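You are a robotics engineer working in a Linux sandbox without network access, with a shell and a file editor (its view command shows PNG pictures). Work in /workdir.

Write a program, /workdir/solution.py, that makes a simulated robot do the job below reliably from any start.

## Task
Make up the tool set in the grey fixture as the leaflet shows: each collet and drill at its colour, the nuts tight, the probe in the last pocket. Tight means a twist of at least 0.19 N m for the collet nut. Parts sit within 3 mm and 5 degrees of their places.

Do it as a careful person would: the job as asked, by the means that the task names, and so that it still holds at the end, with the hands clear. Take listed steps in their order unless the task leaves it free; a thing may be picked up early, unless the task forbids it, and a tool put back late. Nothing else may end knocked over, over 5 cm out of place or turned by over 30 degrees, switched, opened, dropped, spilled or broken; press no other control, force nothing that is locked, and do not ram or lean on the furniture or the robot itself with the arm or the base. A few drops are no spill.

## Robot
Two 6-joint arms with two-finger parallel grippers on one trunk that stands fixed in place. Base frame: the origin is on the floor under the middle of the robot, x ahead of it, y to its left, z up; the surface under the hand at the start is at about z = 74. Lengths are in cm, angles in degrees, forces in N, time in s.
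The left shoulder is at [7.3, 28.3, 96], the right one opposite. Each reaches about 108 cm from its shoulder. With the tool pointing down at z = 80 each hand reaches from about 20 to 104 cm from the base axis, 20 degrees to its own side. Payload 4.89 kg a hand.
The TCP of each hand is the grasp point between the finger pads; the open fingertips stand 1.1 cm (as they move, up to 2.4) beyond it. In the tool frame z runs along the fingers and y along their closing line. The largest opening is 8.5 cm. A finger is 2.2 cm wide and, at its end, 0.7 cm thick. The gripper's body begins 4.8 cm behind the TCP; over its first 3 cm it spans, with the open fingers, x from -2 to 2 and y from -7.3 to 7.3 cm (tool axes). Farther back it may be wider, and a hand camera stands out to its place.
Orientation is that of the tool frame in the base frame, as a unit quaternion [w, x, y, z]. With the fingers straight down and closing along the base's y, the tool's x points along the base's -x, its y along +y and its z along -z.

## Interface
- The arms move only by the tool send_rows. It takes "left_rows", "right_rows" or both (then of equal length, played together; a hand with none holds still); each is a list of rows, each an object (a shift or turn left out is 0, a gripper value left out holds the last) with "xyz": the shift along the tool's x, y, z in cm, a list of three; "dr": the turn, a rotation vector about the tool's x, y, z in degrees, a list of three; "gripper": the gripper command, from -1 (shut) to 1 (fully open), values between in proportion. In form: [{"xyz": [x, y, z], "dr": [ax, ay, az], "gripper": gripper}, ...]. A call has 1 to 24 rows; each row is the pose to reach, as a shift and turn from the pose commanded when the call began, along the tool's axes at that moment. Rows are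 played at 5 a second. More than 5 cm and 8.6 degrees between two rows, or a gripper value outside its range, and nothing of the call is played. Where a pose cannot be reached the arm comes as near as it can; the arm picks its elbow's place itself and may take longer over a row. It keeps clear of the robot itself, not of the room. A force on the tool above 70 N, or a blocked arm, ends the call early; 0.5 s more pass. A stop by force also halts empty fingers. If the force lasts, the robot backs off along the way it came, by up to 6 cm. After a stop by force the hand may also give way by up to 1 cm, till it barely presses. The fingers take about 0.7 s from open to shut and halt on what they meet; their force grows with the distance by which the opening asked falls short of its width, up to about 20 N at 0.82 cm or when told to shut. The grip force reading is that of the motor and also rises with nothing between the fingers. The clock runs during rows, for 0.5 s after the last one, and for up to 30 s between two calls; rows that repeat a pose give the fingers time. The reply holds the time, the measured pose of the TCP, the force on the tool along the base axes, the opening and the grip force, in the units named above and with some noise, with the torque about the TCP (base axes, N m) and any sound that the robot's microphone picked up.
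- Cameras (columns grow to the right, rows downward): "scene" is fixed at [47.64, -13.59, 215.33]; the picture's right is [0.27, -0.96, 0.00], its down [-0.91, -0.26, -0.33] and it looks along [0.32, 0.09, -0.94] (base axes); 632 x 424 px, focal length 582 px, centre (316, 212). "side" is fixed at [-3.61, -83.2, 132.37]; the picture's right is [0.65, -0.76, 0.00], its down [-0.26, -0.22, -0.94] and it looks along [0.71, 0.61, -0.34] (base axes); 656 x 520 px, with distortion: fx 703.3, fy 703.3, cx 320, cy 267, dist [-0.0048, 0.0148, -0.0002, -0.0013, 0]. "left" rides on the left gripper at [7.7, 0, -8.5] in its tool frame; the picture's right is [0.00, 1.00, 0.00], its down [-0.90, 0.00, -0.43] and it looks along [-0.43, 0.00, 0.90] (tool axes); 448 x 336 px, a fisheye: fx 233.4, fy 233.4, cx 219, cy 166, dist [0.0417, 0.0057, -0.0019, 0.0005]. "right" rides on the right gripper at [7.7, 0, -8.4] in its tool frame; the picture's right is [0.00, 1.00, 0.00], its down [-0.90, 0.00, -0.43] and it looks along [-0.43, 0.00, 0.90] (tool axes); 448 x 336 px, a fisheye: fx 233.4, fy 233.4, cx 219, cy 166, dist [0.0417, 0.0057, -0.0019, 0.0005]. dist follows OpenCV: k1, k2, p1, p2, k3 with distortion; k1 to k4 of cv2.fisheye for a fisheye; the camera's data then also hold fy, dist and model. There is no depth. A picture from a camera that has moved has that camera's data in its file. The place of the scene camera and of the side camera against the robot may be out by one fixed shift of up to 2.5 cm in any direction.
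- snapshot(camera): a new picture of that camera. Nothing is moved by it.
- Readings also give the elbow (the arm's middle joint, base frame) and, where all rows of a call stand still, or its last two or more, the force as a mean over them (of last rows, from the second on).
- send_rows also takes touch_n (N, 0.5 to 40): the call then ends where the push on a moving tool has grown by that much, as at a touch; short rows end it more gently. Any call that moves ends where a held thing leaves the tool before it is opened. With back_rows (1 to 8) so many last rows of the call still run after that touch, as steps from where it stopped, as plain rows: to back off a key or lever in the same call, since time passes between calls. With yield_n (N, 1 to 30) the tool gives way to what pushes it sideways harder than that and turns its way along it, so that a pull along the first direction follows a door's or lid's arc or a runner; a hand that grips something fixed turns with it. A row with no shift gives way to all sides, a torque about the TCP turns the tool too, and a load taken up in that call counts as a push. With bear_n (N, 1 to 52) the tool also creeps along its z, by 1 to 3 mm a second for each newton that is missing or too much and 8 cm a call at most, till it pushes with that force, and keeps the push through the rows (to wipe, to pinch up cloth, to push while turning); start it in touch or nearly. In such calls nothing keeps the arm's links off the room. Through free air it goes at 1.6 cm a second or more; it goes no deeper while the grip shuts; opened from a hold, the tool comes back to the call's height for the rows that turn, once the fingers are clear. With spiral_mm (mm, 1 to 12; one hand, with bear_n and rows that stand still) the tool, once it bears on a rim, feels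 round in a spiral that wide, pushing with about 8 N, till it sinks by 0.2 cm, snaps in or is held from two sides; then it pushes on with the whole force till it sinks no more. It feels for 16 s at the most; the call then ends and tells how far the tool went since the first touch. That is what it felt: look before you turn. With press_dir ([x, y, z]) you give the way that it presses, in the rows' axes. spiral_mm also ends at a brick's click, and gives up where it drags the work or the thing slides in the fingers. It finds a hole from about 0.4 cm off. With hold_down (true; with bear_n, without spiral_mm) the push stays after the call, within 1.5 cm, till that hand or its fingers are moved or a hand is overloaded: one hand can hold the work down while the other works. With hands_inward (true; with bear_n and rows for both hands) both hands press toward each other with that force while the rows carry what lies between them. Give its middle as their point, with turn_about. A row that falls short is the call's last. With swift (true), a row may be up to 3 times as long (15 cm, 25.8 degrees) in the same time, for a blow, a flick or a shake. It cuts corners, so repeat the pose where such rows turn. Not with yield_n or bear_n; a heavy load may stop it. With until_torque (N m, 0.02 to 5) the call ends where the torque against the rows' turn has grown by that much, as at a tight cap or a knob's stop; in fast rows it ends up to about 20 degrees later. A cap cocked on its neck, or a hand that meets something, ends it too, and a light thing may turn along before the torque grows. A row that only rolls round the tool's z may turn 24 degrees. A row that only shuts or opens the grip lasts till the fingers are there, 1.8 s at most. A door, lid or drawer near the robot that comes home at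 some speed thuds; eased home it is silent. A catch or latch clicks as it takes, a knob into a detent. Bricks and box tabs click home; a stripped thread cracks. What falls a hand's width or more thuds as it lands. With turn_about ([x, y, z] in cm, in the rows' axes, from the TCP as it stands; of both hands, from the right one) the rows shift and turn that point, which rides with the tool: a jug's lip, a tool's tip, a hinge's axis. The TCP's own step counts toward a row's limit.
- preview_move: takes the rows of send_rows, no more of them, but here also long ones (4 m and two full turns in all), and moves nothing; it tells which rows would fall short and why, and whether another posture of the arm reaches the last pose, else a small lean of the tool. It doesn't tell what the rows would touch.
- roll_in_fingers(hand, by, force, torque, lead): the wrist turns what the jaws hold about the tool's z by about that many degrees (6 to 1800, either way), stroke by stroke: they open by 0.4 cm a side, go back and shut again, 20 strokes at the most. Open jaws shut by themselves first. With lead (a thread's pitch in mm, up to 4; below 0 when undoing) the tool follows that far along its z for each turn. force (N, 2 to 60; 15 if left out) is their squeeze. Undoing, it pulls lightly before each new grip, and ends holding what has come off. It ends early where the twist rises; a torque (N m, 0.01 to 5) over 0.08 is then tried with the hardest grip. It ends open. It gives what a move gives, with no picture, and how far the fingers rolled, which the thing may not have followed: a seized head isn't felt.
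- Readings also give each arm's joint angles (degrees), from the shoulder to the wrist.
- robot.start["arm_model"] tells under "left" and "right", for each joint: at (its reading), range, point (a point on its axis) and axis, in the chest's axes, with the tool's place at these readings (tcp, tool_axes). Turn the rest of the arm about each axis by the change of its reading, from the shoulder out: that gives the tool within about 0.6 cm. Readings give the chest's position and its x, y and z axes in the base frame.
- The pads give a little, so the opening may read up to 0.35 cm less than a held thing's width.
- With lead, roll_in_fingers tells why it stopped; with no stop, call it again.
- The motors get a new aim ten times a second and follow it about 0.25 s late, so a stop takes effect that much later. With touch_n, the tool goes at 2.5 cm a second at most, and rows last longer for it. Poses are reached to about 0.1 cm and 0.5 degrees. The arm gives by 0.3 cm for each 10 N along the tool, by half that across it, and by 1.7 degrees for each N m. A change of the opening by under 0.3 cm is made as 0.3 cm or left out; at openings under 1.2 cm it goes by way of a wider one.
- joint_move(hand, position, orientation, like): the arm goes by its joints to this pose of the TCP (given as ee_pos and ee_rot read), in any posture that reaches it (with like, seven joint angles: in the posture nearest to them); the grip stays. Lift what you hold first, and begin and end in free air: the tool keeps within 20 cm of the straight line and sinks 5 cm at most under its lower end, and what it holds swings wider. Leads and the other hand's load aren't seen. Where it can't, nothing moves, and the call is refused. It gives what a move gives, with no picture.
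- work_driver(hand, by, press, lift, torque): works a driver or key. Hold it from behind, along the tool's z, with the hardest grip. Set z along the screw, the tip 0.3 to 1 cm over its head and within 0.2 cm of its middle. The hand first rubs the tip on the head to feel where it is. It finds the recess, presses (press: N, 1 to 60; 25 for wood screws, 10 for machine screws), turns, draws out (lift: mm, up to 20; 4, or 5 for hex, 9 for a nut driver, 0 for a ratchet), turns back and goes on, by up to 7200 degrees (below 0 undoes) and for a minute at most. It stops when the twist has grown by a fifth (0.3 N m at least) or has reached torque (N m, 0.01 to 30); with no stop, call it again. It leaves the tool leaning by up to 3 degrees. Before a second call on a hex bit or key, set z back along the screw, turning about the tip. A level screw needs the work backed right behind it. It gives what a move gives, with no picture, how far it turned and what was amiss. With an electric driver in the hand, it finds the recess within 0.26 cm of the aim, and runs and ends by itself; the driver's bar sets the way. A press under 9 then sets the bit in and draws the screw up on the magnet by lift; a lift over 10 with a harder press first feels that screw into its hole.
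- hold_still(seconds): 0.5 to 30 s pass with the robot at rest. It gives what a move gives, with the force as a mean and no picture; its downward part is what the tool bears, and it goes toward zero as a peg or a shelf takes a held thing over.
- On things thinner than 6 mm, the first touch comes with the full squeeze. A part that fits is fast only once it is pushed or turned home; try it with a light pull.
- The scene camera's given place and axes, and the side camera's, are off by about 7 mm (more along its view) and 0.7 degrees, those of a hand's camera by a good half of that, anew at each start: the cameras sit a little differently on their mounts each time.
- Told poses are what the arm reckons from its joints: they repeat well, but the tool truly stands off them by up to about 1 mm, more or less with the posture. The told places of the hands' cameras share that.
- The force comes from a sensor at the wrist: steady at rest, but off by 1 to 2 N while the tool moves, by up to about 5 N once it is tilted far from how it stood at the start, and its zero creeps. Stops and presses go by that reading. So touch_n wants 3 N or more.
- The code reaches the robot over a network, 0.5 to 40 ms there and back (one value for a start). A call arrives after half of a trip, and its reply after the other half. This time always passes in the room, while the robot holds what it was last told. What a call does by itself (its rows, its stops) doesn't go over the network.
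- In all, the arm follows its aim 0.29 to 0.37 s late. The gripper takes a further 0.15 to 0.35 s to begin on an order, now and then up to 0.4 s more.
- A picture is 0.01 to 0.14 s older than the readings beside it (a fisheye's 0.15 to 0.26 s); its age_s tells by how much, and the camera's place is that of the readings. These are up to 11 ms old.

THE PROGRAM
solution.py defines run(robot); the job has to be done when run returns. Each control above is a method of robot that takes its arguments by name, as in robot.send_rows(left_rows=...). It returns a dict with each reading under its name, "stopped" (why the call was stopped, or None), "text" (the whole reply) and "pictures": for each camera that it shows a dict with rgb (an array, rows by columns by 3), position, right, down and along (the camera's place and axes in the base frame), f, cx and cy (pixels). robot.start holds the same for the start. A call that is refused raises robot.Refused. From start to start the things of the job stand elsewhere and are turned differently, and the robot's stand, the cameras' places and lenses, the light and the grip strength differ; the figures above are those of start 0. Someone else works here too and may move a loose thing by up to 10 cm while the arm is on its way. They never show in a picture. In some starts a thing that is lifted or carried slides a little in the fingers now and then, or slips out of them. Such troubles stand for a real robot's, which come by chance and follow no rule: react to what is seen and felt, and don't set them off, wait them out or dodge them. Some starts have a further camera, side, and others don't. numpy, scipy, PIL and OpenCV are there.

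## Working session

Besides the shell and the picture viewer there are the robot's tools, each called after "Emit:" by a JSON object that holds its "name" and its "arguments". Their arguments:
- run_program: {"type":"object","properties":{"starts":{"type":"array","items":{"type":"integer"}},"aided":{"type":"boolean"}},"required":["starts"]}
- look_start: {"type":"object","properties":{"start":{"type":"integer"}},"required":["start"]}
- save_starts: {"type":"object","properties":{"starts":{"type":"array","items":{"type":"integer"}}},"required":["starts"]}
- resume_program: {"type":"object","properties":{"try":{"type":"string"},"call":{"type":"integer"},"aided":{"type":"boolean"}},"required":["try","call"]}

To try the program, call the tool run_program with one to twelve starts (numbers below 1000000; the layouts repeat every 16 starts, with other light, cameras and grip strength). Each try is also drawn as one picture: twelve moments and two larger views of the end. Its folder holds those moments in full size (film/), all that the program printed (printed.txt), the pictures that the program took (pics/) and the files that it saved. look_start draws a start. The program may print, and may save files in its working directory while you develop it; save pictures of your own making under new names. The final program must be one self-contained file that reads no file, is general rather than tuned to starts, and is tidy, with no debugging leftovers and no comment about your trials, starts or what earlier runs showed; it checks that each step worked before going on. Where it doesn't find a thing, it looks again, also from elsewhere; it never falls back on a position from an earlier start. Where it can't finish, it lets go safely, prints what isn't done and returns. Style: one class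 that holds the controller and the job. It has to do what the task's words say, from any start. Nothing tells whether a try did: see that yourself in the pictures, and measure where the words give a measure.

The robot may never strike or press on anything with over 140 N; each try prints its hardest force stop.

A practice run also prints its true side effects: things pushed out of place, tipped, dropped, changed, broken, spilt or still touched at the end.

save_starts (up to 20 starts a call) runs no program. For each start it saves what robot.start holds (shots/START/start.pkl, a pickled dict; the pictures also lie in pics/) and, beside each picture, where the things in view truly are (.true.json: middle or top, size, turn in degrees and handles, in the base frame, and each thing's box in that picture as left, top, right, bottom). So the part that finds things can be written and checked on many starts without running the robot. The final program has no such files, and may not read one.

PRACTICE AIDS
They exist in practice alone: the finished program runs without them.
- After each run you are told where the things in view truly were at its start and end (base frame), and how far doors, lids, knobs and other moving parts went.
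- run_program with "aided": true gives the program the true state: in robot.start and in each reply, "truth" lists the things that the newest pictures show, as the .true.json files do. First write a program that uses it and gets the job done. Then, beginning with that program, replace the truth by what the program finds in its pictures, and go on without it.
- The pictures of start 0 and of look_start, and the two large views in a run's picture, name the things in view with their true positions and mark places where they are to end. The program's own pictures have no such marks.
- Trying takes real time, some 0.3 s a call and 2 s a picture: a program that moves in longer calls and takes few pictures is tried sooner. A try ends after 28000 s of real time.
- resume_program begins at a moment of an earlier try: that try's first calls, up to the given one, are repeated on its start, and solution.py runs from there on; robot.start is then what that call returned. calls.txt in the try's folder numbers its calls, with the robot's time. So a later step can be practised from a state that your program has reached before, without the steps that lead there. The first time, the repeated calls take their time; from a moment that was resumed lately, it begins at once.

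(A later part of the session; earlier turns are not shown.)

```bash
cd /workdir/dev/src; cat d3_grips.py f_plan.py
```

```text
# ------------------------------------------------------------------------------------ grips

PITCHES = np.r_[20:60:5.0, 60:151:15.0]
HOVER = 0.2  # how far a part is lifted to be dragged
SHARES = np.r_[0, 0.03, np.linspace(0.07, 1, 14)]  # where along a slide it is checked


def grips(width, sites, depths, liked, merit=0.0, skew=0.0, corner=0.0, pitches=PITCHES, ends=(-9, 30)):
    """Ways to hold a part where it is that wide, as its poses in the tool frame.

    The pads take it at one of the sites along its axis, at one of the depths beyond the TCP and that far
    toward the corner of theirs that reaches furthest round it. The pitch is the angle between the fingers
    and the axis; below 0 the camera is on the side of the part's foot. A part that lies askew between the
    pads spans more, and the pads turn it straight. Between its ends the pads have to reach past the axis.
    """
    site, depth, pitch = grid(sites, depths, np.r_[-pitches, pitches])
    rot = turn(np.outer(180 - pitch, Y)) @ turn(skew * X)
    pos = np.outer(depth, UP) + np.outer(corner * np.sign(pitch * (90 - np.abs(pitch))), X) - site[:, None] * rot[:, :, 2]
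    tip = (np.linspace(-1.1, 1.1, 9)[:, None] * X + finger_tip(width) * UP - pos[:, None]) * [1, 0, 1]
    axis = unit(rot[:, None, :, 2] * [1, 0, 1])
    along, past = dot(tip, axis) / np.cos(np.radians(skew)), dot(tip, np.cross(axis, Y)) * np.sign(pitch)[:, None]
    reach = np.where((along > ends[0]) & (along < ends[1]), past, 0).max(1)
    merit = (merit - 0.01 * np.abs(np.abs(pitch) - abs(liked)) - 0.3 * (liked < 0) * (pitch > 0) - 0.02 * abs(skew)
             - 0.1 * np.abs(site - sites[0]) - 0.3 * np.abs(depth - depths[0]) + np.minimum(reach - 0.6, 0)
             - 0.03 * abs(skew) * (np.minimum(site - ends[0], ends[1] - site) < 1))
    sin, cos = heading(abs(skew))[1::-1]
    span = min((width + 2.2 * sin) / cos, (ends[1] + 0.3) * sin + width * cos)
    return one_of(Record(rot=rot, pos=pos, pitch=pitch, merit=merit), reach > 0.14, width=width, span=span)


@lru_cache(maxsize=None)
def firm_grips(family, radius):
    """The grips in which a part can be carried."""
    return {"holder": [grips(4.6, [8.2, 7.6], [1.3, 0.7, 1.7], 45)],
            "probe": [grips(4.0, [10.1, 10.6], [1.3, 0.7, 1.7], 45), grips(4.6, [8.3], [1.3, 0.7, 1.7], 90, -0.8)],
            "collet": [grips(2.44, [2.8, 1.6], [1.7, 2.0], 30)],
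            "drill": [grips(2 * radius, [7.0], [1.2, 1.9, 2.58 - radius, 2.86 - radius], -40)],
            "nut": [grips(4.15, [1.5, 0.8], [1.5, 1.8], -35)]}[family]


@lru_cache(maxsize=None)
def weak_grips(family, radius, length):
    """The grips that will do to drag a lying part out of a tight spot."""
    shank = [(4.6, [7.9, 8.3]), (2.95, [5.4]), (2.35, [3.4]), (2.0, [2.6]), (1.1, [0.4, -0.2])]
    zones = {"holder": [*shank, (3.16, [10.2, 11.3, 12.0, 12.6])], "probe": [*shank, (4.0, [10.2, 11.5, 12.8])],
             "collet": [(2.44, [2.8]), (2.05, [0.4])], "drill": [(2 * radius, [0.5, 4.0, 8.0])], "nut": [(4.15, [1.1])]}
    pads = [(radius - 0.14, 0)] if family == "drill" else [(0.7, 0), (0.25, 0.85)]
    shapes = [(*zone, skew) for zone in zones[family] for skew in (0, -12, 12, -24, 24, -32, 32)]
    shapes += [(2 * radius, [length / 2], skew) for skew in (-50, 50, -68, 68, 86) if length < 4]
    options = [grips(width, sites, [finger_tip(width) - cover], 90, -0.05 * abs(sites[0] - 8), skew, corner,
                     np.arange(42.0, 139, 6), (0.25, length - 0.3))
               for width, sites, skew in shapes for cover, corner in pads]
    return [grip for grip in options if len(grip.pos)]


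def turning_grip(kind):
    """The grip for a part that stands at its station."""
    width, site, depth = {"holder": (3.16, 10.6, 1.3), "probe": (4.0, 11.2, 1.3), "collet": (2.44, 3.6, 1.8),
                          "drill": (2 * kind.radius, 7.5, 1.5), "nut": (4.15, 1.3, 1.6)}[kind.family]
    return grips(width, [site], [depth], 35)


def feeling_grip(kind):
    """The way to hold the lower edges of the fingertips 1 cm over the top of an upright part."""
    width, top = {"holder": (2.5, 12.4), "probe": (1.3, 14.6), "collet": (1.3, 3.5), "drill": (0.0, kind.length),
                  "nut": (2.5, 2.25)}[kind.family]
    return grips(width, [top + 1], [finger_tip(width)], 35, corner=-1.1)


def shoving_poses(thing, site, way):
    """Poses of the shut hand just behind a lying part, from which the fingertips would push it that way at the site.

    Returns them with their merits.
    """
    shares, angles = [0, 1.0, 1.82] if thing.kind.radius > 1 else [0], np.arange(0, 360, 22.5)
    share, aside, tilt, bearing, roll = grid(shares, [0, 0.8, -0.8], np.radians(np.arange(5, 66, 10)), angles, angles)
    rot = frame(np.sin(tilt)[:, None] * heading(bearing) - np.cos(tilt)[:, None] * UP, X) @ yaw(roll)
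    fingers = hand_spheres(0.0)[hand_spheres(0.0)[:, 2] > -2]
    points, pos = fingers[:, :3] @ np.swapaxes(rot, -1, -2), site - finger_tip(0) * rot[:, :, 2]
    pos += np.outer(aside, np.cross(UP, way))
    pos[:, 2] = skin_of(thing)[:, 2].min() + np.maximum(share * thing.kind.radius, 0.2) - (points[..., 2] - fingers[:, 3]).min(1)

    def gap(index, ahead):
        return (distance_to(thing, points[index] + pos[index, None] + ahead * way) - fingers[:, 3]).min(1)

    near = every = np.arange(len(pos))
    while len(near := near[gap(near, 0) < 0.25]):
        pos[near] -= 0.2 * way
    biting = gap(every, 0.9) < -0.12
    return pos[biting], rot[biting], -0.5 * np.abs(aside[biting]) - 0.2 * share[biting]


def tool_poses(thing, held_pos, held_rot, roll):
    """Where the tool is when it holds the thing so, rolled by that much about the thing's axis."""
    rot = thing.rot @ yaw(roll) @ np.swapaxes(held_rot, -1, -2)
    return thing.pos - apply(rot, held_pos), rot


def gripped(thing, pos, rot):
    """The thing's pose in the frame of a tool that shuts on it there. It gives way to the pads on the level,
    and they turn it straight unless they meet it end to end.
    """
    site = (pos + 1.6 * rot[:, 2] - thing.pos) @ thing.rot[:, 2]
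    level = (rot[:, 1] * [1, 1, 0]) @ rot
    point, axis = (thing.pos + site * thing.rot[:, 2] - pos) @ rot, thing.rot[:, 2] @ rot
    point, axis = point - point[1] / level[1] * level, unit(axis - (abs(axis[1]) < 0.7) * axis[1] / level[1] * level)
    return Record(kind=thing.kind, pos=point - site * axis, rot=frame(axis, np.cross(Y, axis)))


def placed(load, pos, rot):
    """Where a load is when the tool is at that pose."""
    return Record(kind=load.kind, pos=pos + rot @ load.pos, rot=rot @ load.rot)


def slid(thing, slides, share, pos, rot):
    """Where a pose that rides with the thing is after a share of the slides."""
    spin, middle = yaw(share * slides.angle), middle_of(thing)
    return middle + apply(spin, pos - middle) + np.expand_dims(share, -1) * slides.shift + HOVER * UP, spin @ rot


def one_of(options, index, **facts):
    """The chosen rows out of a record of columns."""
    return Record(**{**{name: column[index] for name, column in vars(options).items()}, **facts})

    # ----------------------------------------------------------------------------- planning

    def access(self, hand, thing, pos, rot, width, rise, gaps=(1.1, 0.5), least=0.2):
        """Rate tool poses on the thing: the open hand has to get there and the shut hand to rise from there.

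        Returns for each pose a score, which is -inf if it won't do, the opening and the way out.
        """
        score, opening, way = np.full(len(pos), -np.inf), np.zeros(len(pos)), np.zeros((len(pos), 3))
        joints, fine = arm_joints(hand, pos, rot)
        raised, also = arm_joints(hand, pos + rise * UP, rot)
        ease = 0.02 * np.minimum(np.minimum(joints[:, 2], raised[:, 2]) - 35, 0)
        for place, axes in self.mishaps:
            ease -= 0.6 * (norm(pos - place) < 3) * np.clip(np.einsum("nij,ij->n", rot, axes) - 2.7, 0, 1) / 0.3
        able = np.flatnonzero(fine & also & (rot[:, 2, 2] < -0.1) & (np.abs(joints - raised).max(1) < 60))
        spheres = hand_spheres(round(width + 0.3, 1))
        able = able[self.room(spheres[::9, :3] @ np.swapaxes(rot[able], -1, -2) + pos[able, None], spheres[::9, 3], [thing]) > least - 0.2]
        points = spheres[:, :3] @ np.swapaxes(rot[able], -1, -2) + pos[able, None]
        able = able[(distance_to(thing, points) - spheres[:, 3]).min(-1) > -0.08]
        shut = np.full(len(pos), FAR)
        for height in (0, rise / 3, rise) if rise > 0.5 else (0,):
            shut[able] = np.minimum(shut[able], self.clearance(hand, pos[able] + height * UP, rot[able], width, ignore=[thing]))
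            able = able[shut[able] > least]
        upward = unit(UP - rot[:, 2, 1, None] * rot[:, :, 1])
        for gap, out in itertools.product(gaps, (-rot[:, :, 2], upward)):
            wide, room = min(width + 2 * gap, OPEN), np.full(len(pos), -FAR)
            left = able[arm_joints(hand, pos[able] + STAND_OFF * out[able], rot[able])[1]]
            room[left] = FAR
            for back in (0, 1.2, 2.5, 4, STAND_OFF):
                room[left] = np.minimum(room[left], self.clearance(hand, pos[left] + back * out[left], rot[left], wide, also=[thing]))
                left = left[room[left] > (least if back < STAND_OFF else 0.2)]
            rating = ease + np.minimum(shut, 0.5) + np.minimum(room, 0.8) + 0.1 * gap - 0.02 * (out is upward)
            rating += 8 * np.minimum(room - 0.2, 0)
            left = left[rating[left] > score[left]]
            score[left], opening[left], way[left] = rating[left], wide, out[left]
        return score, opening, way

    def holds(self, hand, thing, grip, rise, among=None, least=0.2):
        """For each way of the grip, the best tool pose on the thing with its score, opening and way out."""
        count, rolls = len(grip.pos), np.arange(0, 360, 7.5 if least > 0 else 5)
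        index, roll = grid(np.arange(count), rolls)
        pos, rot = tool_poses(thing, grip.pos[index], grip.rot[index], roll)
        if among is not None:
            pos[~among[index]] = 0
        score, opening, way = self.access(hand, thing, pos, rot, grip.span, rise, least=least)
        if abs(thing.rot[2, 2]) < 0.7:
            score -= 0.8 * np.abs(rot[:, 2, 1])
        else:
            score += 0.15 * dot(unit(rot[:, :, 2] * [1, 1, 0]), unit(thing.pos - shoulder(hand)))
        best = score.reshape(count, -1).argmax(1) + len(rolls) * np.arange(count)
        return Record(score=score[best], pos=pos[best], rot=rot[best], opening=opening[best], way=way[best])

    def lift_for(self, thing):
        """How far a part has to rise to come free."""
        tops = [block.pos[2] + block.kind.length for block in self.blocks() if distance_to(block, thing.pos + 0.2 * UP) < 0]
        return max([2.0, *(top - thing.pos[2] + 1.0 for top in tops)])

    def transfer(self, thing, goal, rise, hands=SIDE):
        """The best way to take the part and to put it at the goal in the same grip, or None."""
        plans = []
        for hand, grip in itertools.product(hands, firm_grips(thing.kind.family, thing.kind.radius)):
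            take = self.holds(hand, thing, grip, self.lift_for(thing))
            give = self.holds(hand, goal, grip, rise, np.isfinite(take.score))
            score = take.score + give.score + grip.merit - 0.01 * norm(thing.pos - goal.pos)
            best = score.argmax()
            if np.isfinite(score[best]):
                plans.append(one_of(take, best, hand=hand, thing=thing, grip=grip, score=score[best]))
        return best_of(plans)

    def best_grip(self, thing):
        """How well the part can be lifted at best, and by which hand."""
        options = []
        for hand, grip in itertools.product(SIDE, firm_grips(thing.kind.family, thing.kind.radius)):
            score = self.holds(hand, thing, grip, self.lift_for(thing)).score
            options.append(((score - 0.004 * np.abs(np.abs(grip.pitch) - 90)).max(), hand))
        return max(options)

    def handiest(self, things):
        """The part that can be lifted best, after its score and the hand."""
        return max(((*self.best_grip(thing), thing) for thing in things), key=lambda option: option[0], default=(-np.inf, None, None))

    def inland(self, points):
        """How far the points are from the edge of the table as it was seen."""
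        overview = self.overview
        cells = np.clip((points - overview.corner)[..., :2] / PITCH, 0, np.array(overview.shape) - 1).astype(int)
        table = np.pad(overview.table[1:-1, 1:-1], 1).astype(np.uint8)
        return PITCH * cv2.distanceTransform(table, cv2.DIST_L2, 3)[cells[..., 0], cells[..., 1]]

    def free_spots(self, thing, goal):
        """Poses lying on the bare table with room around them, the handiest for the goal first."""
        kind = thing.kind
        x, y, angle = grid(np.arange(-30, 12, 3.0), np.arange(-66, 67, 3.0), np.arange(0, 360, 20.0))
        middles = self.fixture.pos + np.c_[x, y, np.full(len(x), kind.radius)]
        axes = heading(angle)
        line = middles[:, None] + np.linspace(-0.5, 0.5, 5)[:, None] * kind.length * axes[:, None]
        room = np.min([np.minimum(distance_to(other, line), distance_to(other, line + 2 * FAR * UP)).min(1)
                       for other in without(self.things, [thing])], axis=0)
        home = np.where(middles[:, 1:2] > goal.pos[1], shoulder("left"), shoulder("right")) - middles
        cost = (0.02 * norm(middles - middle_of(thing)) + 0.02 * norm(middles - goal.pos) + 0.03 * np.abs(norm(home) - 80)
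                - dot(axes, unit(home)) - 0.35 * np.minimum(room - kind.radius, 5))
        fine = np.flatnonzero((self.inland(line).min(1) > 6) & (room > kind.radius + 2))
        cost = cost[fine] + 0.1 * self.random.random(len(fine))
        for _ in range(min(30, len(fine))):
            best = fine[cost.argmin()]
            alike = np.exp(-(norm(middles[fine] - middles[best]) / 20) ** 2) * (1 + axes[fine] @ axes[best])
            cost += 0.2 * alike + 9 * (fine == best)
            rot = frame(axes[best], UP)
            yield Record(kind=kind, rot=rot, pos=middles[best] - rot @ kind.middle)

    def clear_slides(self, thing, start, slides, ignore, gain=0.05):
        """Those of the slides that take a part from the start pose against nothing, and gain that much room per cm."""
        skin = thing.kind.spheres[:, :3]
        least = self.room(skin_of(thing) + np.outer([0, HOVER], UP)[:, None], 0, [thing]).min() - 0.15
        for share in SHARES:
            pos, rot = slid(thing, slides, share, start.pos, start.rot)
            room = self.room(skin @ np.swapaxes(rot, -1, -2) + pos[:, None], 0, ignore)
            slides = one_of(slides, room > np.minimum(least + gain * share * norm(slides.shift), 0.15))
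        return slides

    def rated(self, thing, slides):
        """The best of the slides of a lying part over the table, rated by how handy they leave it."""
        kind = thing.kind
        ends = [slid(thing, slides, 1, thing.pos + end * kind.length * thing.rot[:, 2], thing.rot)[0] for end in (0.2, 0.7)]
        slides = one_of(slides, np.minimum(*map(self.inland, ends)) > 4)
        grip, handy = firm_grips(kind.family, kind.radius)[0], np.full(len(slides.angle), -2 * FAR)
        lying = Record(pos=thing.pos, rot=frame(thing.rot[:, 2], UP))
        for hand, pitch, roll in itertools.product(SIDE, (-135, -105, -75, -45, 45, 75, 105, 135), (-15, 15)):
            index = np.argmax(grip.pitch == pitch)
            pos, rot = slid(thing, slides, 1, *tool_poses(lying, grip.pos[index], grip.rot[index], roll + 180.0 * (pitch < 0)))
            joints, fine = arm_joints(hand, pos, rot)
            room = self.clearance(hand, pos[fine], rot[fine], grip.width + 3, ignore=[thing])
            handy[fine] = np.maximum(handy[fine], np.minimum(room, 0.8) + 0.03 * np.minimum(joints[fine, 2] - 40, 0))
        pos, rot = slid(thing, slides, 1, thing.pos, thing.rot)
        axis = pos[:, None] + np.linspace(0, kind.length, 7)[:, None] * rot[:, None, :, 2]
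        room = np.min([distance_to(other, axis) for other in without(self.things, [thing])], axis=0)
        slides.rating = 2 * handy + 0.5 * np.minimum(room, 5).mean(1) - 0.04 * norm(slides.shift) - 0.008 * np.abs(slides.angle)
        return one_of(slides, np.argsort(-slides.rating)[:300])

    def drag_for(self, thing, hands=SIDE):
        """The best weak grip on a lying part together with the slide to give it, or None."""
        axis, steps = unit(thing.rot[:, 2] * [1, 1, 0]), np.array([0, 1, 2, 4, 6, 9, 12, -1, -2, -4, -6, -9, -12])
        along, across, angle = grid(np.arange(-18, 19, 2.0), steps, 6.0 * steps)
        slides = Record(shift=np.outer(along, axis) + np.outer(across, np.cross(UP, axis)), angle=angle)
        slides = one_of(slides, norm(slides.shift) + 0.1 * np.abs(angle) > 1.5)
        slides, plans = self.rated(thing, self.clear_slides(thing, thing, slides, [thing])), []
        for hand, grip in itertools.product(hands, weak_grips(thing.kind.family, thing.kind.radius, thing.kind.length)):
            take = self.holds(hand, thing, grip, HOVER, least=-0.15)
            take.score += grip.merit
            plans += [one_of(take, index, hand=hand, thing=thing, grip=grip, slide=None)
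                      for index in np.argsort(-take.score)[:8:3] if np.isfinite(take.score[index])]
        for plan in sorted(plans, key=lambda plan: -plan.score)[:40]:
            left, least = slides, min(0.2, self.clearance(plan.hand, plan.pos[None], plan.rot[None], plan.opening)[0] - 0.05)
            for share, back in [(1, STAND_OFF), (1, 3), (1, 0), *((share, 0) for share in SHARES[1:-1])]:
                pos, rot = slid(thing, left, share, plan.pos + back * plan.way, plan.rot)
                room = self.clearance(plan.hand, pos, rot, plan.opening if share == 1 else plan.grip.span, ignore=[thing])
                left = one_of(left, arm_joints(plan.hand, pos, rot)[1] & (room > least))
            straightened = placed(gripped(thing, plan.pos, plan.rot), plan.pos, plan.rot)
            left = self.clear_slides(thing, straightened, left, [thing, *self.blocks()])
            if len(left.rating):
                plan.slide, plan.score = one_of(left, 0), plan.score + left.rating[0]
        return best_of(plan for plan in plans if plan.slide)

    def shove_for(self, thing, hands=SIDE):
        """The best way to shove a lying part with the shut fingertips: along its axis, across it or round. Or None."""
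        kind, axis, plans = thing.kind, unit(thing.rot[:, 2] * [1, 1, 0]), []
        side, centre = np.cross(UP, axis), middle_of(thing) + (kind is HOLDER) * 1.6 * axis
        lines = [(0, angle) for angle in (0, 90, 180, 270)]
        lines += [(end, sense * (90 + np.sign(end) * slant)) for end in (-0.46, 0.42) for sense in (1, -1) for slant in (0, 60) if kind.length > 4]
        for share, angle in lines:
            along, across, lengths = *heading(angle)[:2], np.array([1.5, 3, 5, 8, 12, 17][:4 if share else 6])
            way, swing = along * axis + across * side, np.degrees(np.arctan(np.sign(share) * across * lengths / kind.length))
            slides = Record(shift=np.outer(lengths, way - bool(share) * across / 2 * side), angle=swing, length=lengths)
            slides = self.rated(thing, self.clear_slides(thing, thing, slides, [thing], -0.1))
            pos, rot, merit = shoving_poses(thing, middle_of(thing) + share * kind.length * axis if share else centre, way)
            for hand in hands if len(slides.length) else ():
                score, _, out = self.access(hand, thing, pos, rot, 0.0, 0, gaps=(0,), least=0.1)
                score += merit + 0.2 * self.random.random(len(score))
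                able, gone = np.argsort(-score)[:min(300, np.isfinite(score).sum())], 0
                for index in np.argsort(slides.length):
                    for gone in np.arange(gone + 1, slides.length[index] + 1.5):
                        able = able[arm_joints(hand, pos[able] + gone * way, rot[able])[1]]
                        able = able[self.clearance(hand, pos[able] + gone * way, rot[able], 0, ignore=[thing]) > 0.1]
                    plans += [Record(hand=hand, thing=thing, pos=pos[best], rot=rot[best], way=out[best], slide=one_of(slides, index),
                                     push=(slides.length[index] + 0.4) * way, score=score[best] + slides.rating[index] - 3)
                              for best in able[:1]]
        return best_of(plans)

    def stroke_for(self, thing, grip):
        """The longest clockwise turn that a hand can give an upright part: the hand, its poses and its way out."""
        rolls, strokes = np.arange(360, 0, -7.5), []
        index, roll = grid(np.flatnonzero(np.abs(grip.pitch) < 56), rolls)
        pos, rot = tool_poses(thing, grip.pos[index], grip.rot[index], roll)
        stack = [other for other in self.things if norm((other.pos - thing.pos)[:2]) < 1 and other.kind.boxes is None]
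        for hand in SIDE:
            score, _, way = self.access(hand, thing, pos, rot, grip.width, 0.5, gaps=(0.6,))
            able = np.flatnonzero(score > 0.6)
            score[able[self.clearance(hand, pos[able], rot[able], grip.width + 1.2, ignore=stack) < 0.7]] = -np.inf
            for first in np.flatnonzero(score > 0.6):
                line = first - first % len(rolls) + (first + np.arange(21)) % len(rolls)
                line = line[:np.argmin(np.r_[score[line] > 0.6, False])]
                rating = 0.1 * len(line) + score[line].mean() + grip.merit[index[first]]
                strokes.append((rating, Record(hand=hand, width=grip.width, pos=pos[line], rot=rot[line], way=way[line])))
        need(strokes, f"no room to turn the {thing.kind.name}")
        return max(strokes, key=lambda stroke: stroke[0])[1]
```

```bash
cd /workdir/dev/src; cat e_motion.py
```

```text
# -------------------------------------------------------------------------------------- job

# Heights of a part's foot above the table: at its place, where it is let go, the highest at which it counts
# as being in its hole, and from where it is lowered.
HEIGHTS = {"holder": (0.8, 1.6, 4.0, 10.0), "probe": (0.8, 1.6, 4.0, 10.0), "collet": (10.75, 11.85, 12.7, 15.5),
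           "drill": (9.6, 9.6, 10.6, 16.6), "nut": (12.2, 12.5, 14.0, 22.0)}
SEATED = 0.28  # how far above its place a part may be felt
EASY = 0.6  # the score from which a grip has room to spare
ATTEMPTS = 8
THREAD = 0.15  # pitch
TIGHT = 0.19  # the twist that a nut has to take

# Where to try for a hole, along and across the plane of the finger pads, the likeliest first.
TAPS = sorted(itertools.product(0.16 * np.arange(-3, 4), (0, 0.14, -0.14)), key=lambda tap: np.hypot(tap[0], 2 * tap[1]))

# Views of the left half of the table, as (eye, target, heading of the picture's top) from the fixture.
SURVEY = [((-24, 8, 30), (-6, 6, 2), 180), ((-20, 26, 33), (-14, 26, 0), 180), ((-20, 46, 34), (-12, 46, 0), 180),
          ((-6, 28, 32), (0, 14, 4), 120), ((2, 42, 34), (6, 42, 0), 60), ((1, 24, 34), (4, 22, 0), 30),
          ((3, 8, 34), (4, 6, 4), 30), ((-14, 6, 33), (-14, 6, 0), 30)]


class Trouble(Exception):
    """A step did not go as it should."""


def need(condition, complaint):
    if not condition:
        raise Trouble(complaint)


def best_of(plans):
    """The plan with the highest score, or None if there is none."""
    return max(filter(None, plans), key=lambda plan: plan.score, default=None)


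def hand_for(pos):
    return "left" if pos[1] > 0 else "right"


def above_place(part):
    return part.pos[2] - TABLE - HEIGHTS[part.kind.family][0]


class ToolSetJob:
    """The controller and the job."""

    def __init__(self, robot):
        self.robot = robot
        self.reading = robot.start
        self.aim = {hand: self.pose(hand) for hand in SIDE}
        self.opening = dict.fromkeys(SIDE, OPEN)
        self.mount = {hand: np.zeros(6) for hand in SIDE}
        self.load = dict.fromkeys(SIDE)
        self.things = []
        self.views = []
        self.fixture = None
        self.stations = []
        self.to_do = []
        self.step = None
        self.overview = None
        self.way_out = None
        self.at_work = None
        self.mishaps = []
        self.random = np.random.default_rng(0)

    # ------------------------------------------------------------------------------- moving

    def pose(self, hand):
        w, x, y, z = self.reading[f"{hand}_ee_rot"]
        return np.array(self.reading[f"{hand}_ee_pos"], float), Rotation.from_quat([x, y, z, w]).as_matrix()

    def play(self, hand, positions, rotations, opening=None, **options):
        """Send the poses as rows. Returns why the arm stopped early, or None."""
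        extra = {} if opening is None else {"gripper": float(np.clip(2 * opening / OPEN - 1, -1, 1))}
        for first in range(0, len(positions), 24):
            pos, rot = positions[first:first + 24], rotations[first:first + 24]
            shifts, turns = (pos - self.aim[hand][0]) @ self.aim[hand][1], turn_between(self.aim[hand][1], rot)
            rows = [{"xyz": xyz.tolist(), "dr": dr.tolist(), **extra} for xyz, dr in zip(shifts, turns)]
            self.reading = self.robot.send_rows(**{f"{hand}_rows": rows}, **options)
            if self.reading["stopped"]:
                self.aim[hand] = self.pose(hand)
                return self.reading["stopped"]
            self.aim[hand] = pos[-1], rot[-1]
        return None

    def glide(self, hand, pos, rot=None, step=1.5, **options):
        """Move in a straight line and come to rest. Returns why the arm stopped early, or None."""
        start, axes = self.aim[hand]
        spin = np.zeros(3) if rot is None else turn_between(axes, rot)
        count = int(max(norm(pos - start) / step, norm(spin) / 8)) + 1
        shares = np.r_[np.arange(1, count + 1) / count, 1, 1][:, None]
        return self.play(hand, start + shares * (pos - start), axes @ turn(shares * spin), **options)

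    def set_grip(self, hand, opening):
        """Open or shut the fingers. Returns the opening that they reach."""
        self.play(hand, *(part[None] for part in self.aim[hand]), opening=opening)
        self.opening[hand] = self.reading[f"{hand}_grip_width"]
        return self.opening[hand]

    def clearance(self, hand, pos, rot, opening, load=None, ignore=(), also=()):
        """For each tool pose, the room that the arm, the hand and what it holds have around them."""
        spheres = hand_spheres(round(float(opening), 1))
        if load is not None:
            spheres = np.r_[spheres, np.c_[load.kind.spheres[:, :3] @ load.rot.T + load.pos, load.kind.spheres[:, 3]]]
        links = arm_shape(hand, arm_joints(hand, pos, rot)[0])[2]
        points = np.concatenate([spheres[:, :3] @ np.swapaxes(rot, -1, -2) + pos[:, None], links], 1)
        return self.room(points, np.r_[spheres[:, 3], np.full(links.shape[1], 6.0)], ignore, also)

    def room(self, points, radii, ignore=(), also=()):
        """The least distance from each row of spheres to the table and the things on it."""
        radii = np.broadcast_to(radii, points.shape[:2])
        gaps = np.minimum(points[..., 2] - radii - TABLE + 0.1, FAR)
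        lows, highs = (points - radii[..., None]).min(0, initial=1e3), (points + radii[..., None]).max(0, initial=-1e3)
        for thing in without(self.things, [*ignore, *also]) + list(also):
            low, high = bounds(thing)
            near = np.flatnonzero((np.maximum(low - highs, lows - high) < FAR).all(-1))
            if len(near):
                gaps[:, near] = np.minimum(gaps[:, near], distance_to(thing, points[:, near]) - radii[:, near])
        return gaps.min(-1)

    def exits(self, hand, pos, rot):
        """Clear, straight ways up from a pose, as joint angles."""
        home, ways = unit((shoulder(hand) - pos) * [1, 1, 0]), [arm_joints(hand, pos[None], rot)[0]]
        for rise, back in itertools.product((5, 11, 19), (0, 0.7)):
            places = pos + np.linspace(0, rise, rise + 1)[:, None] * (UP + back * home)
            joints, fine = arm_joints(hand, places, rot)
            if fine[1:].all() and np.abs(np.diff(joints, axis=0)).max() < 20:
                room = self.clearance(hand, places, np.tile(rot, (rise + 1, 1, 1)), self.opening[hand], self.load[hand])
                if room.min() > min(room[0], 1.0) - 0.15:
                    ways.append(joints)
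        return ways

    def route(self, hand, pos, rot):
        """Rows that take the hand to the pose without coming near anything, or None."""
        routes = [(one, other, []) for one in self.exits(hand, *self.aim[hand]) for other in self.exits(hand, pos, rot)]
        routes.sort(key=lambda way: norm(np.diff(np.r_[way[0], way[1][::-1]], axis=0) * [2, 2, 1.5, 0.6, 0.6, 0.3]).sum())
        for index in self.random.integers(len(routes), size=150):
            one, other, _ = routes[index]
            detour = (one[-1] + other[-1]) / 2 + self.random.normal([0, -15, 10, 0, 0, 0], [10, 12, 15, 30, 20, 50])
            routes.append((one, other, [np.clip(detour, *JOINT_RANGE)]))
        for one, other, detour in routes:
            stops = [one[-1], *detour, other[-1]]
            legs = [np.linspace(a, b, int(np.abs((b - a) * [3, 3, 2, 1, 1, 0.6]).max() / 3) + 2) for a, b in zip(stops, stops[1:])]
            places, axes, _ = arm_shape(hand, np.concatenate(legs))
            steps = norm(np.diff(places, axis=0)) + 0.15 * norm(turn_between(axes[:-1], axes[1:]))
            gone = np.r_[0, np.cumsum(steps)]
            room = self.clearance(hand, places, axes, self.opening[hand], self.load[hand])
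            wanted = np.minimum(np.minimum(room[0] + 0.15 * gone, room[-1] + 0.15 * (gone[-1] - gone)), 2.6) - 0.2
            floor = np.minimum(places[0, 2] + norm((places - places[0])[:, :2]),
                               places[-1, 2] + norm((places - places[-1])[:, :2]))
            if (room >= wanted).all() and (places[:, 2] > np.minimum(floor - 4, TABLE + 15)).all():
                rows = [self.paced(hand, leg) for leg in (one, *legs, other[::-1]) if len(leg) > 1]
                return arm_shape(hand, np.concatenate(rows))[:2]
        return None

    @staticmethod
    def paced(hand, joints):
        """As few of the joint angles along a leg as the limits of a row allow."""
        places, axes, _ = arm_shape(hand, joints)
        cost = np.maximum.reduce([norm(np.diff(places, axis=0)) / 4.4, norm(turn_between(axes[:-1], axes[1:])) / 8,
                                  np.abs(np.diff(joints, axis=0)).max(1) / 10])
        cost = np.r_[0, np.cumsum(cost + 1e-9)]
        marks = np.linspace(0, cost[-1], int(cost[-1]) + 2)[1:]
        return np.stack([np.interp(marks, cost, column) for column in joints.T], 1)

    def travel(self, hand, pos, rot):
        """Go to the pose through free air and come to rest there."""
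        for other in SIDE:
            if other != hand:
                self.park(other)
        return self.go(hand, pos, rot)

    def go(self, hand, pos, rot):
        rows = self.route(hand, pos, rot)
        if rows is None:
            return False
        stopped = self.play(hand, *(np.concatenate([column, column[[-1] * 3]]) for column in rows))
        self.aim[hand] = self.pose(hand)
        return not stopped and norm(self.aim[hand][0] - pos) < 1.0

    def park(self, hand):
        place = np.array([52.0, 68.0 * SIDE[hand], 110.0])
        if norm(self.aim[hand][0] - place) > 3:
            self.go(hand, place, frame(-UP, heading(180.0 + 30 * SIDE[hand])))

    # ------------------------------------------------------------------------------ looking

    def blocks(self):
        return [thing for thing in self.things if thing.kind.boxes is not None and thing.kind.paint != PLAIN]

    def snap(self, hand):
        picture = self.robot.snapshot(camera=hand)["pictures"][hand]
        view = make_view(picture, hand, self.reading[f"{hand}_grip_width"])
        remount(view, self.mount[hand])
        shade(view, self.blocks())
        return view

    def look(self, hand, target, eye, top=None):
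        """Take a picture of the target from as near to the eye as the hand gets; top is the way its top should face."""
        back, rise, roll = grid([0, 2, 4, 7, 10, 14, 19, 25], [0, 2.5, 5, 9, 14], np.arange(0, 360, 15.0))
        eyes = eye + back[:, None] * unit((shoulder(hand) - eye) * [1, 1, 0]) + rise[:, None] * UP
        axes = frame(target - eyes, X + 0.01 * Y) @ yaw(roll) @ turn([-10, 0, 0])
        rot = axes @ LENS_AXES.T
        pos = eyes - rot @ LENS
        joints, fine = arm_joints(hand, pos, rot)
        cost = back + 1.2 * rise + 0.02 * np.abs(joints - arm_joints(hand, *self.aim[hand])[0]).max(1)
        if top is not None:
            cost += 6 * (1 - dot(unit(rot[:, :, 0] * [1, 1, 0]), top))
        choices = np.flatnonzero(fine)
        choices = choices[self.clearance(hand, pos[choices], rot[choices], self.opening[hand]) > 2.0]
        for choice in choices[np.argsort(cost[choices])][:3]:
            if self.travel(hand, pos[choice], rot[choice]):
                return self.snap(hand)
        return None

    def look_around(self, hand, target, bearings, elevation, distance=17.0):
        """Views of the target from the bearings, which count from the side of the hand's shoulder."""
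        home = np.degrees(np.arctan2(*(shoulder(hand) - target)[1::-1]))
        ways = heading(home + np.array(bearings, float))
        slope = np.radians(elevation)
        views = [self.look(hand, target, target + distance * (np.cos(slope) * way + np.sin(slope) * UP), -way * np.sign(elevation - 50))
                 for way in ways]
        return [view for view in views if view is not None]

    def sweep(self, around, scatter):
        """Views of the whole table, taken from above all that may stand on it."""
        self.clear_hands()
        known, views = self.things, []
        self.things = [unseen(around + 5 * X, (80, 200, 20.5)), unseen(around + 30 * X, (40, 200, 26))]
        try:
            for hand, side in SIDE.items():
                self.set_grip(hand, OPEN)
                for eye, target, top in SURVEY:
                    eye = np.add(eye, [*self.random.uniform(-scatter, scatter, 2), 0])
                    views.append(self.look(hand, around + np.multiply(target, [1, side, 1]), around + eye * [1, side, 1],
                                           heading(side * (top + self.random.normal(0, 8 * scatter)))))
        finally:
            self.things = known
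        return [view for view in views if view is not None]

    def clear_hands(self):
        for hand in sorted(SIDE, key=lambda hand: -self.aim[hand][0][0]):
            self.park(hand)

    def find_fixture(self, scatter):
        """Find the fixture, calibrate the hand cameras on it and read which pocket is for which colour."""
        self.things = [unseen(np.array([120, 0, TABLE]), (130, 300, 20.5))]
        self.clear_hands()
        scene = make_view(self.robot.snapshot(camera="scene")["pictures"]["scene"], None, OPEN)
        rough = next(Overview([scene], [60, -70], [125, 70]).guesses(rest_poses(FIXTURE)[0]), None)
        need(rough, "the scene camera doesn't show the fixture")
        views = self.sweep(rough.pos, scatter)
        guess = next(Overview(views, rough.pos - [15, 35, 0], rough.pos + [15, 35, 0]).guesses(rest_poses(FIXTURE)[0]), None)
        need(guess, "the hand cameras don't show the fixture")
        fits = [Record(**vars(guess)) for _ in SIDE]
        for hand, fixture in zip(SIDE, fits):
            own = [view for view in views if view.hand == hand]
            need(len(own) > 3, "too few views of the fixture")
            fit(fixture, own, freedom(fixture, 1, 2), (1.5, 1, 0.7, 0.5, 0.3, 0.2, 0.2, 0.2), self.mount[hand])
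        fixture = Record(kind=FIXTURE, pos=(fits[0].pos + fits[1].pos) / 2, rot=frame(UP, fits[0].rot[:, 0] + fits[1].rot[:, 0]))
        need(belief(fixture, views) > 0.65, "the fixture doesn't look as it should")
        pockets = POCKETS @ fixture.rot.T + fixture.pos
        labels = pockets[:, None] + np.array([(x, y, 0) for x in (-3.4, 3.4) for y in (-1, 0, 1)]) @ fixture.rot.T
        shown = np.sum([[np.clip(likeness(view, paint, project(view, labels)), 0, 1).sum(1) for paint in COLOURS.values()]
                        for view in views], axis=0)
        order = max(itertools.permutations(range(5)), key=lambda order: shown[range(4), order[:4]].sum())
        self.stations = [Record(name=name, pos=pockets[index] - 7.5 * UP, parts=[])
                         for name, index in zip([*COLOURS, "last"], order)]
        self.fixture, self.views = fixture, views

    def loose(self, *kinds):
        return without([thing for thing in self.things if any(thing.kind is kind for kind in kinds)],
                       [part for station in self.stations for part in station.parts])

    def missing(self, kinds):
        return [kind for kind in kinds if sum(thing.kind is kind for thing in self.things) < kind.count]

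    def take_stock(self):
        """List anew what the views show on the table, and look at the drills from the side."""
        low, high = self.fixture.pos - [38, 70, 0], self.fixture.pos + [30, 70, 0]
        earlier, self.overview = self.loose(*PARTS, RACK, TRAY, BLOCK), Overview(self.views, low, high)
        self.things = [self.fixture, *(part for station in self.stations for part in station.parts)]
        self.things += search([RACK, TRAY, BLOCK], self.overview, self.things, earlier)
        self.things.append(find_leaflet(self.overview) or unseen(self.fixture.pos + 31 * X, (40, 60, 28)))
        for view in self.views:
            shade(view, self.blocks())
        self.overview = Overview(self.views, low, high)
        self.things += search(self.missing(without(PARTS, DRILLS.values())), self.overview, self.things, earlier)
        known = list(self.things)
        for block in self.loose(BLOCK) if self.missing(DRILLS.values()) else ():
            self.things.append(unseen(block.pos, (2, 17, 11.2), block.rot))
            self.overview.near = self.look_around(hand_for(block.pos), block.pos + 5 * UP, (-35, 0, 35), 42, 21)
        self.things = known
        self.things += search(self.missing(DRILLS.values()), self.overview, known, earlier)
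        self.overview.edges.clear()

    def rummage(self, site):
        """Look closely at a place where something went wrong. Parts may lean there or lie on other things."""
        site = np.r_[site[:2], TABLE]
        self.things.append(unseen(site, (14, 14, 14)))
        views = [self.look(hand_for(site), site + 3 * UP, site + 28 * UP + 11 * way) for way in heading(np.arange(0, 360, 60.0))]
        views = [view for view in views if view is not None]
        self.things.pop()
        doubted = [part for part in self.loose(*PARTS) if norm(middle_of(part) - site) < 14 and belief(part, views) < 0.5
                   and self.lift_for(part) < 3]
        self.things = without(self.things, doubted)
        overview = Overview(views, site - 15, site + 15)
        overview.table = 1
        for part in search(self.missing(PARTS), overview, self.things, doubted, any_poses):
            self.set_down(part)
            self.things.append(part)

    def survey(self):
        """Find every thing. While some are missing, add views from other places."""
        for scatter in (0, 7, 9):
            if self.fixture is None:
                self.find_fixture(scatter + 3 * self.random.random() * bool(self.things))
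            else:
                self.views = self.views * (scatter > 0) + self.sweep(self.fixture.pos, scatter)
            self.take_stock()
            sites = [pos for pos, _ in self.mishaps[:-4:-1]] + ([self.step[0].pos] if self.step else [])
            for count, site in enumerate(sites):
                if count + scatter == 0 or self.missing(PARTS) and all(norm((site - other)[:2]) > 5 for other in sites[:count]):
                    self.rummage(site)
            for part in self.loose(*PARTS):
                self.set_down(part)
            if not self.missing([*PARTS, RACK, TRAY, BLOCK]):
                return

    def set_down(self, thing):
        """Correct a part's height and lean by what it must be resting on."""
        kind = thing.kind
        if abs(thing.rot[2, 2]) > 0.96 and kind.length < 11:
            thing.pos, thing.rot = middle_of(thing), frame(np.sign(thing.rot[2, 2]) * UP, X)
            thing.pos = thing.pos - thing.rot @ kind.middle
        floors = [TABLE]
        for block in self.blocks():
            if distance_to(block, middle_of(thing) * [1, 1, 0] + (TABLE + 0.5) * UP) < 0:
                floors = [TABLE + block.kind.length, *(TABLE + hole[2] for hole in block.kind.holes)]
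        drops = skin_of(thing)[:, 2].min() - np.array(floors)
        if np.abs(drops).min() < 0.5:
            thing.pos = thing.pos - drops[np.abs(drops).argmin()] * UP

    def refind(self, thing, views):
        """Fit a resting part closely to fresh views. Returns whether they show it about where it was."""
        if not views:
            return False
        modes = [[*0.3 * X, 0, 0, 0], [*0.3 * Y, 0, 0, 0]]
        if abs(thing.rot[2, 2]) < 0.999 and len(views) > 1:
            fit(thing, views, freedom(thing, 0.5, 5), (0.7, 0.6, 0.5, 0.3, 0.2))
            self.set_down(thing)
        if abs(thing.rot[2, 2]) < 0.7:
            modes.append([0, 0, 0, *4 * UP])
        fit(thing, views, modes, (0.5, 0.3, 0.2, 0.12, 0.12))
        return belief(thing, views) > 0.25

    def refind_blocks(self, part, views):
        """Follow the loose blocks next to a part, which may have been nudged."""
        for block in self.loose(RACK, TRAY, BLOCK):
            if views and distance_to(block, middle_of(part)) < part.kind.length / 2 + 4:
                moved = Record(**vars(block))
                fit(moved, views, freedom(block, 0.7, 4), (1.5, 1, 0.7, 0.5, 0.3, 0.2))
                if belief(moved, views) > belief(block, views) + 0.15:
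                    block.pos, block.rot = moved.pos, moved.rot
```

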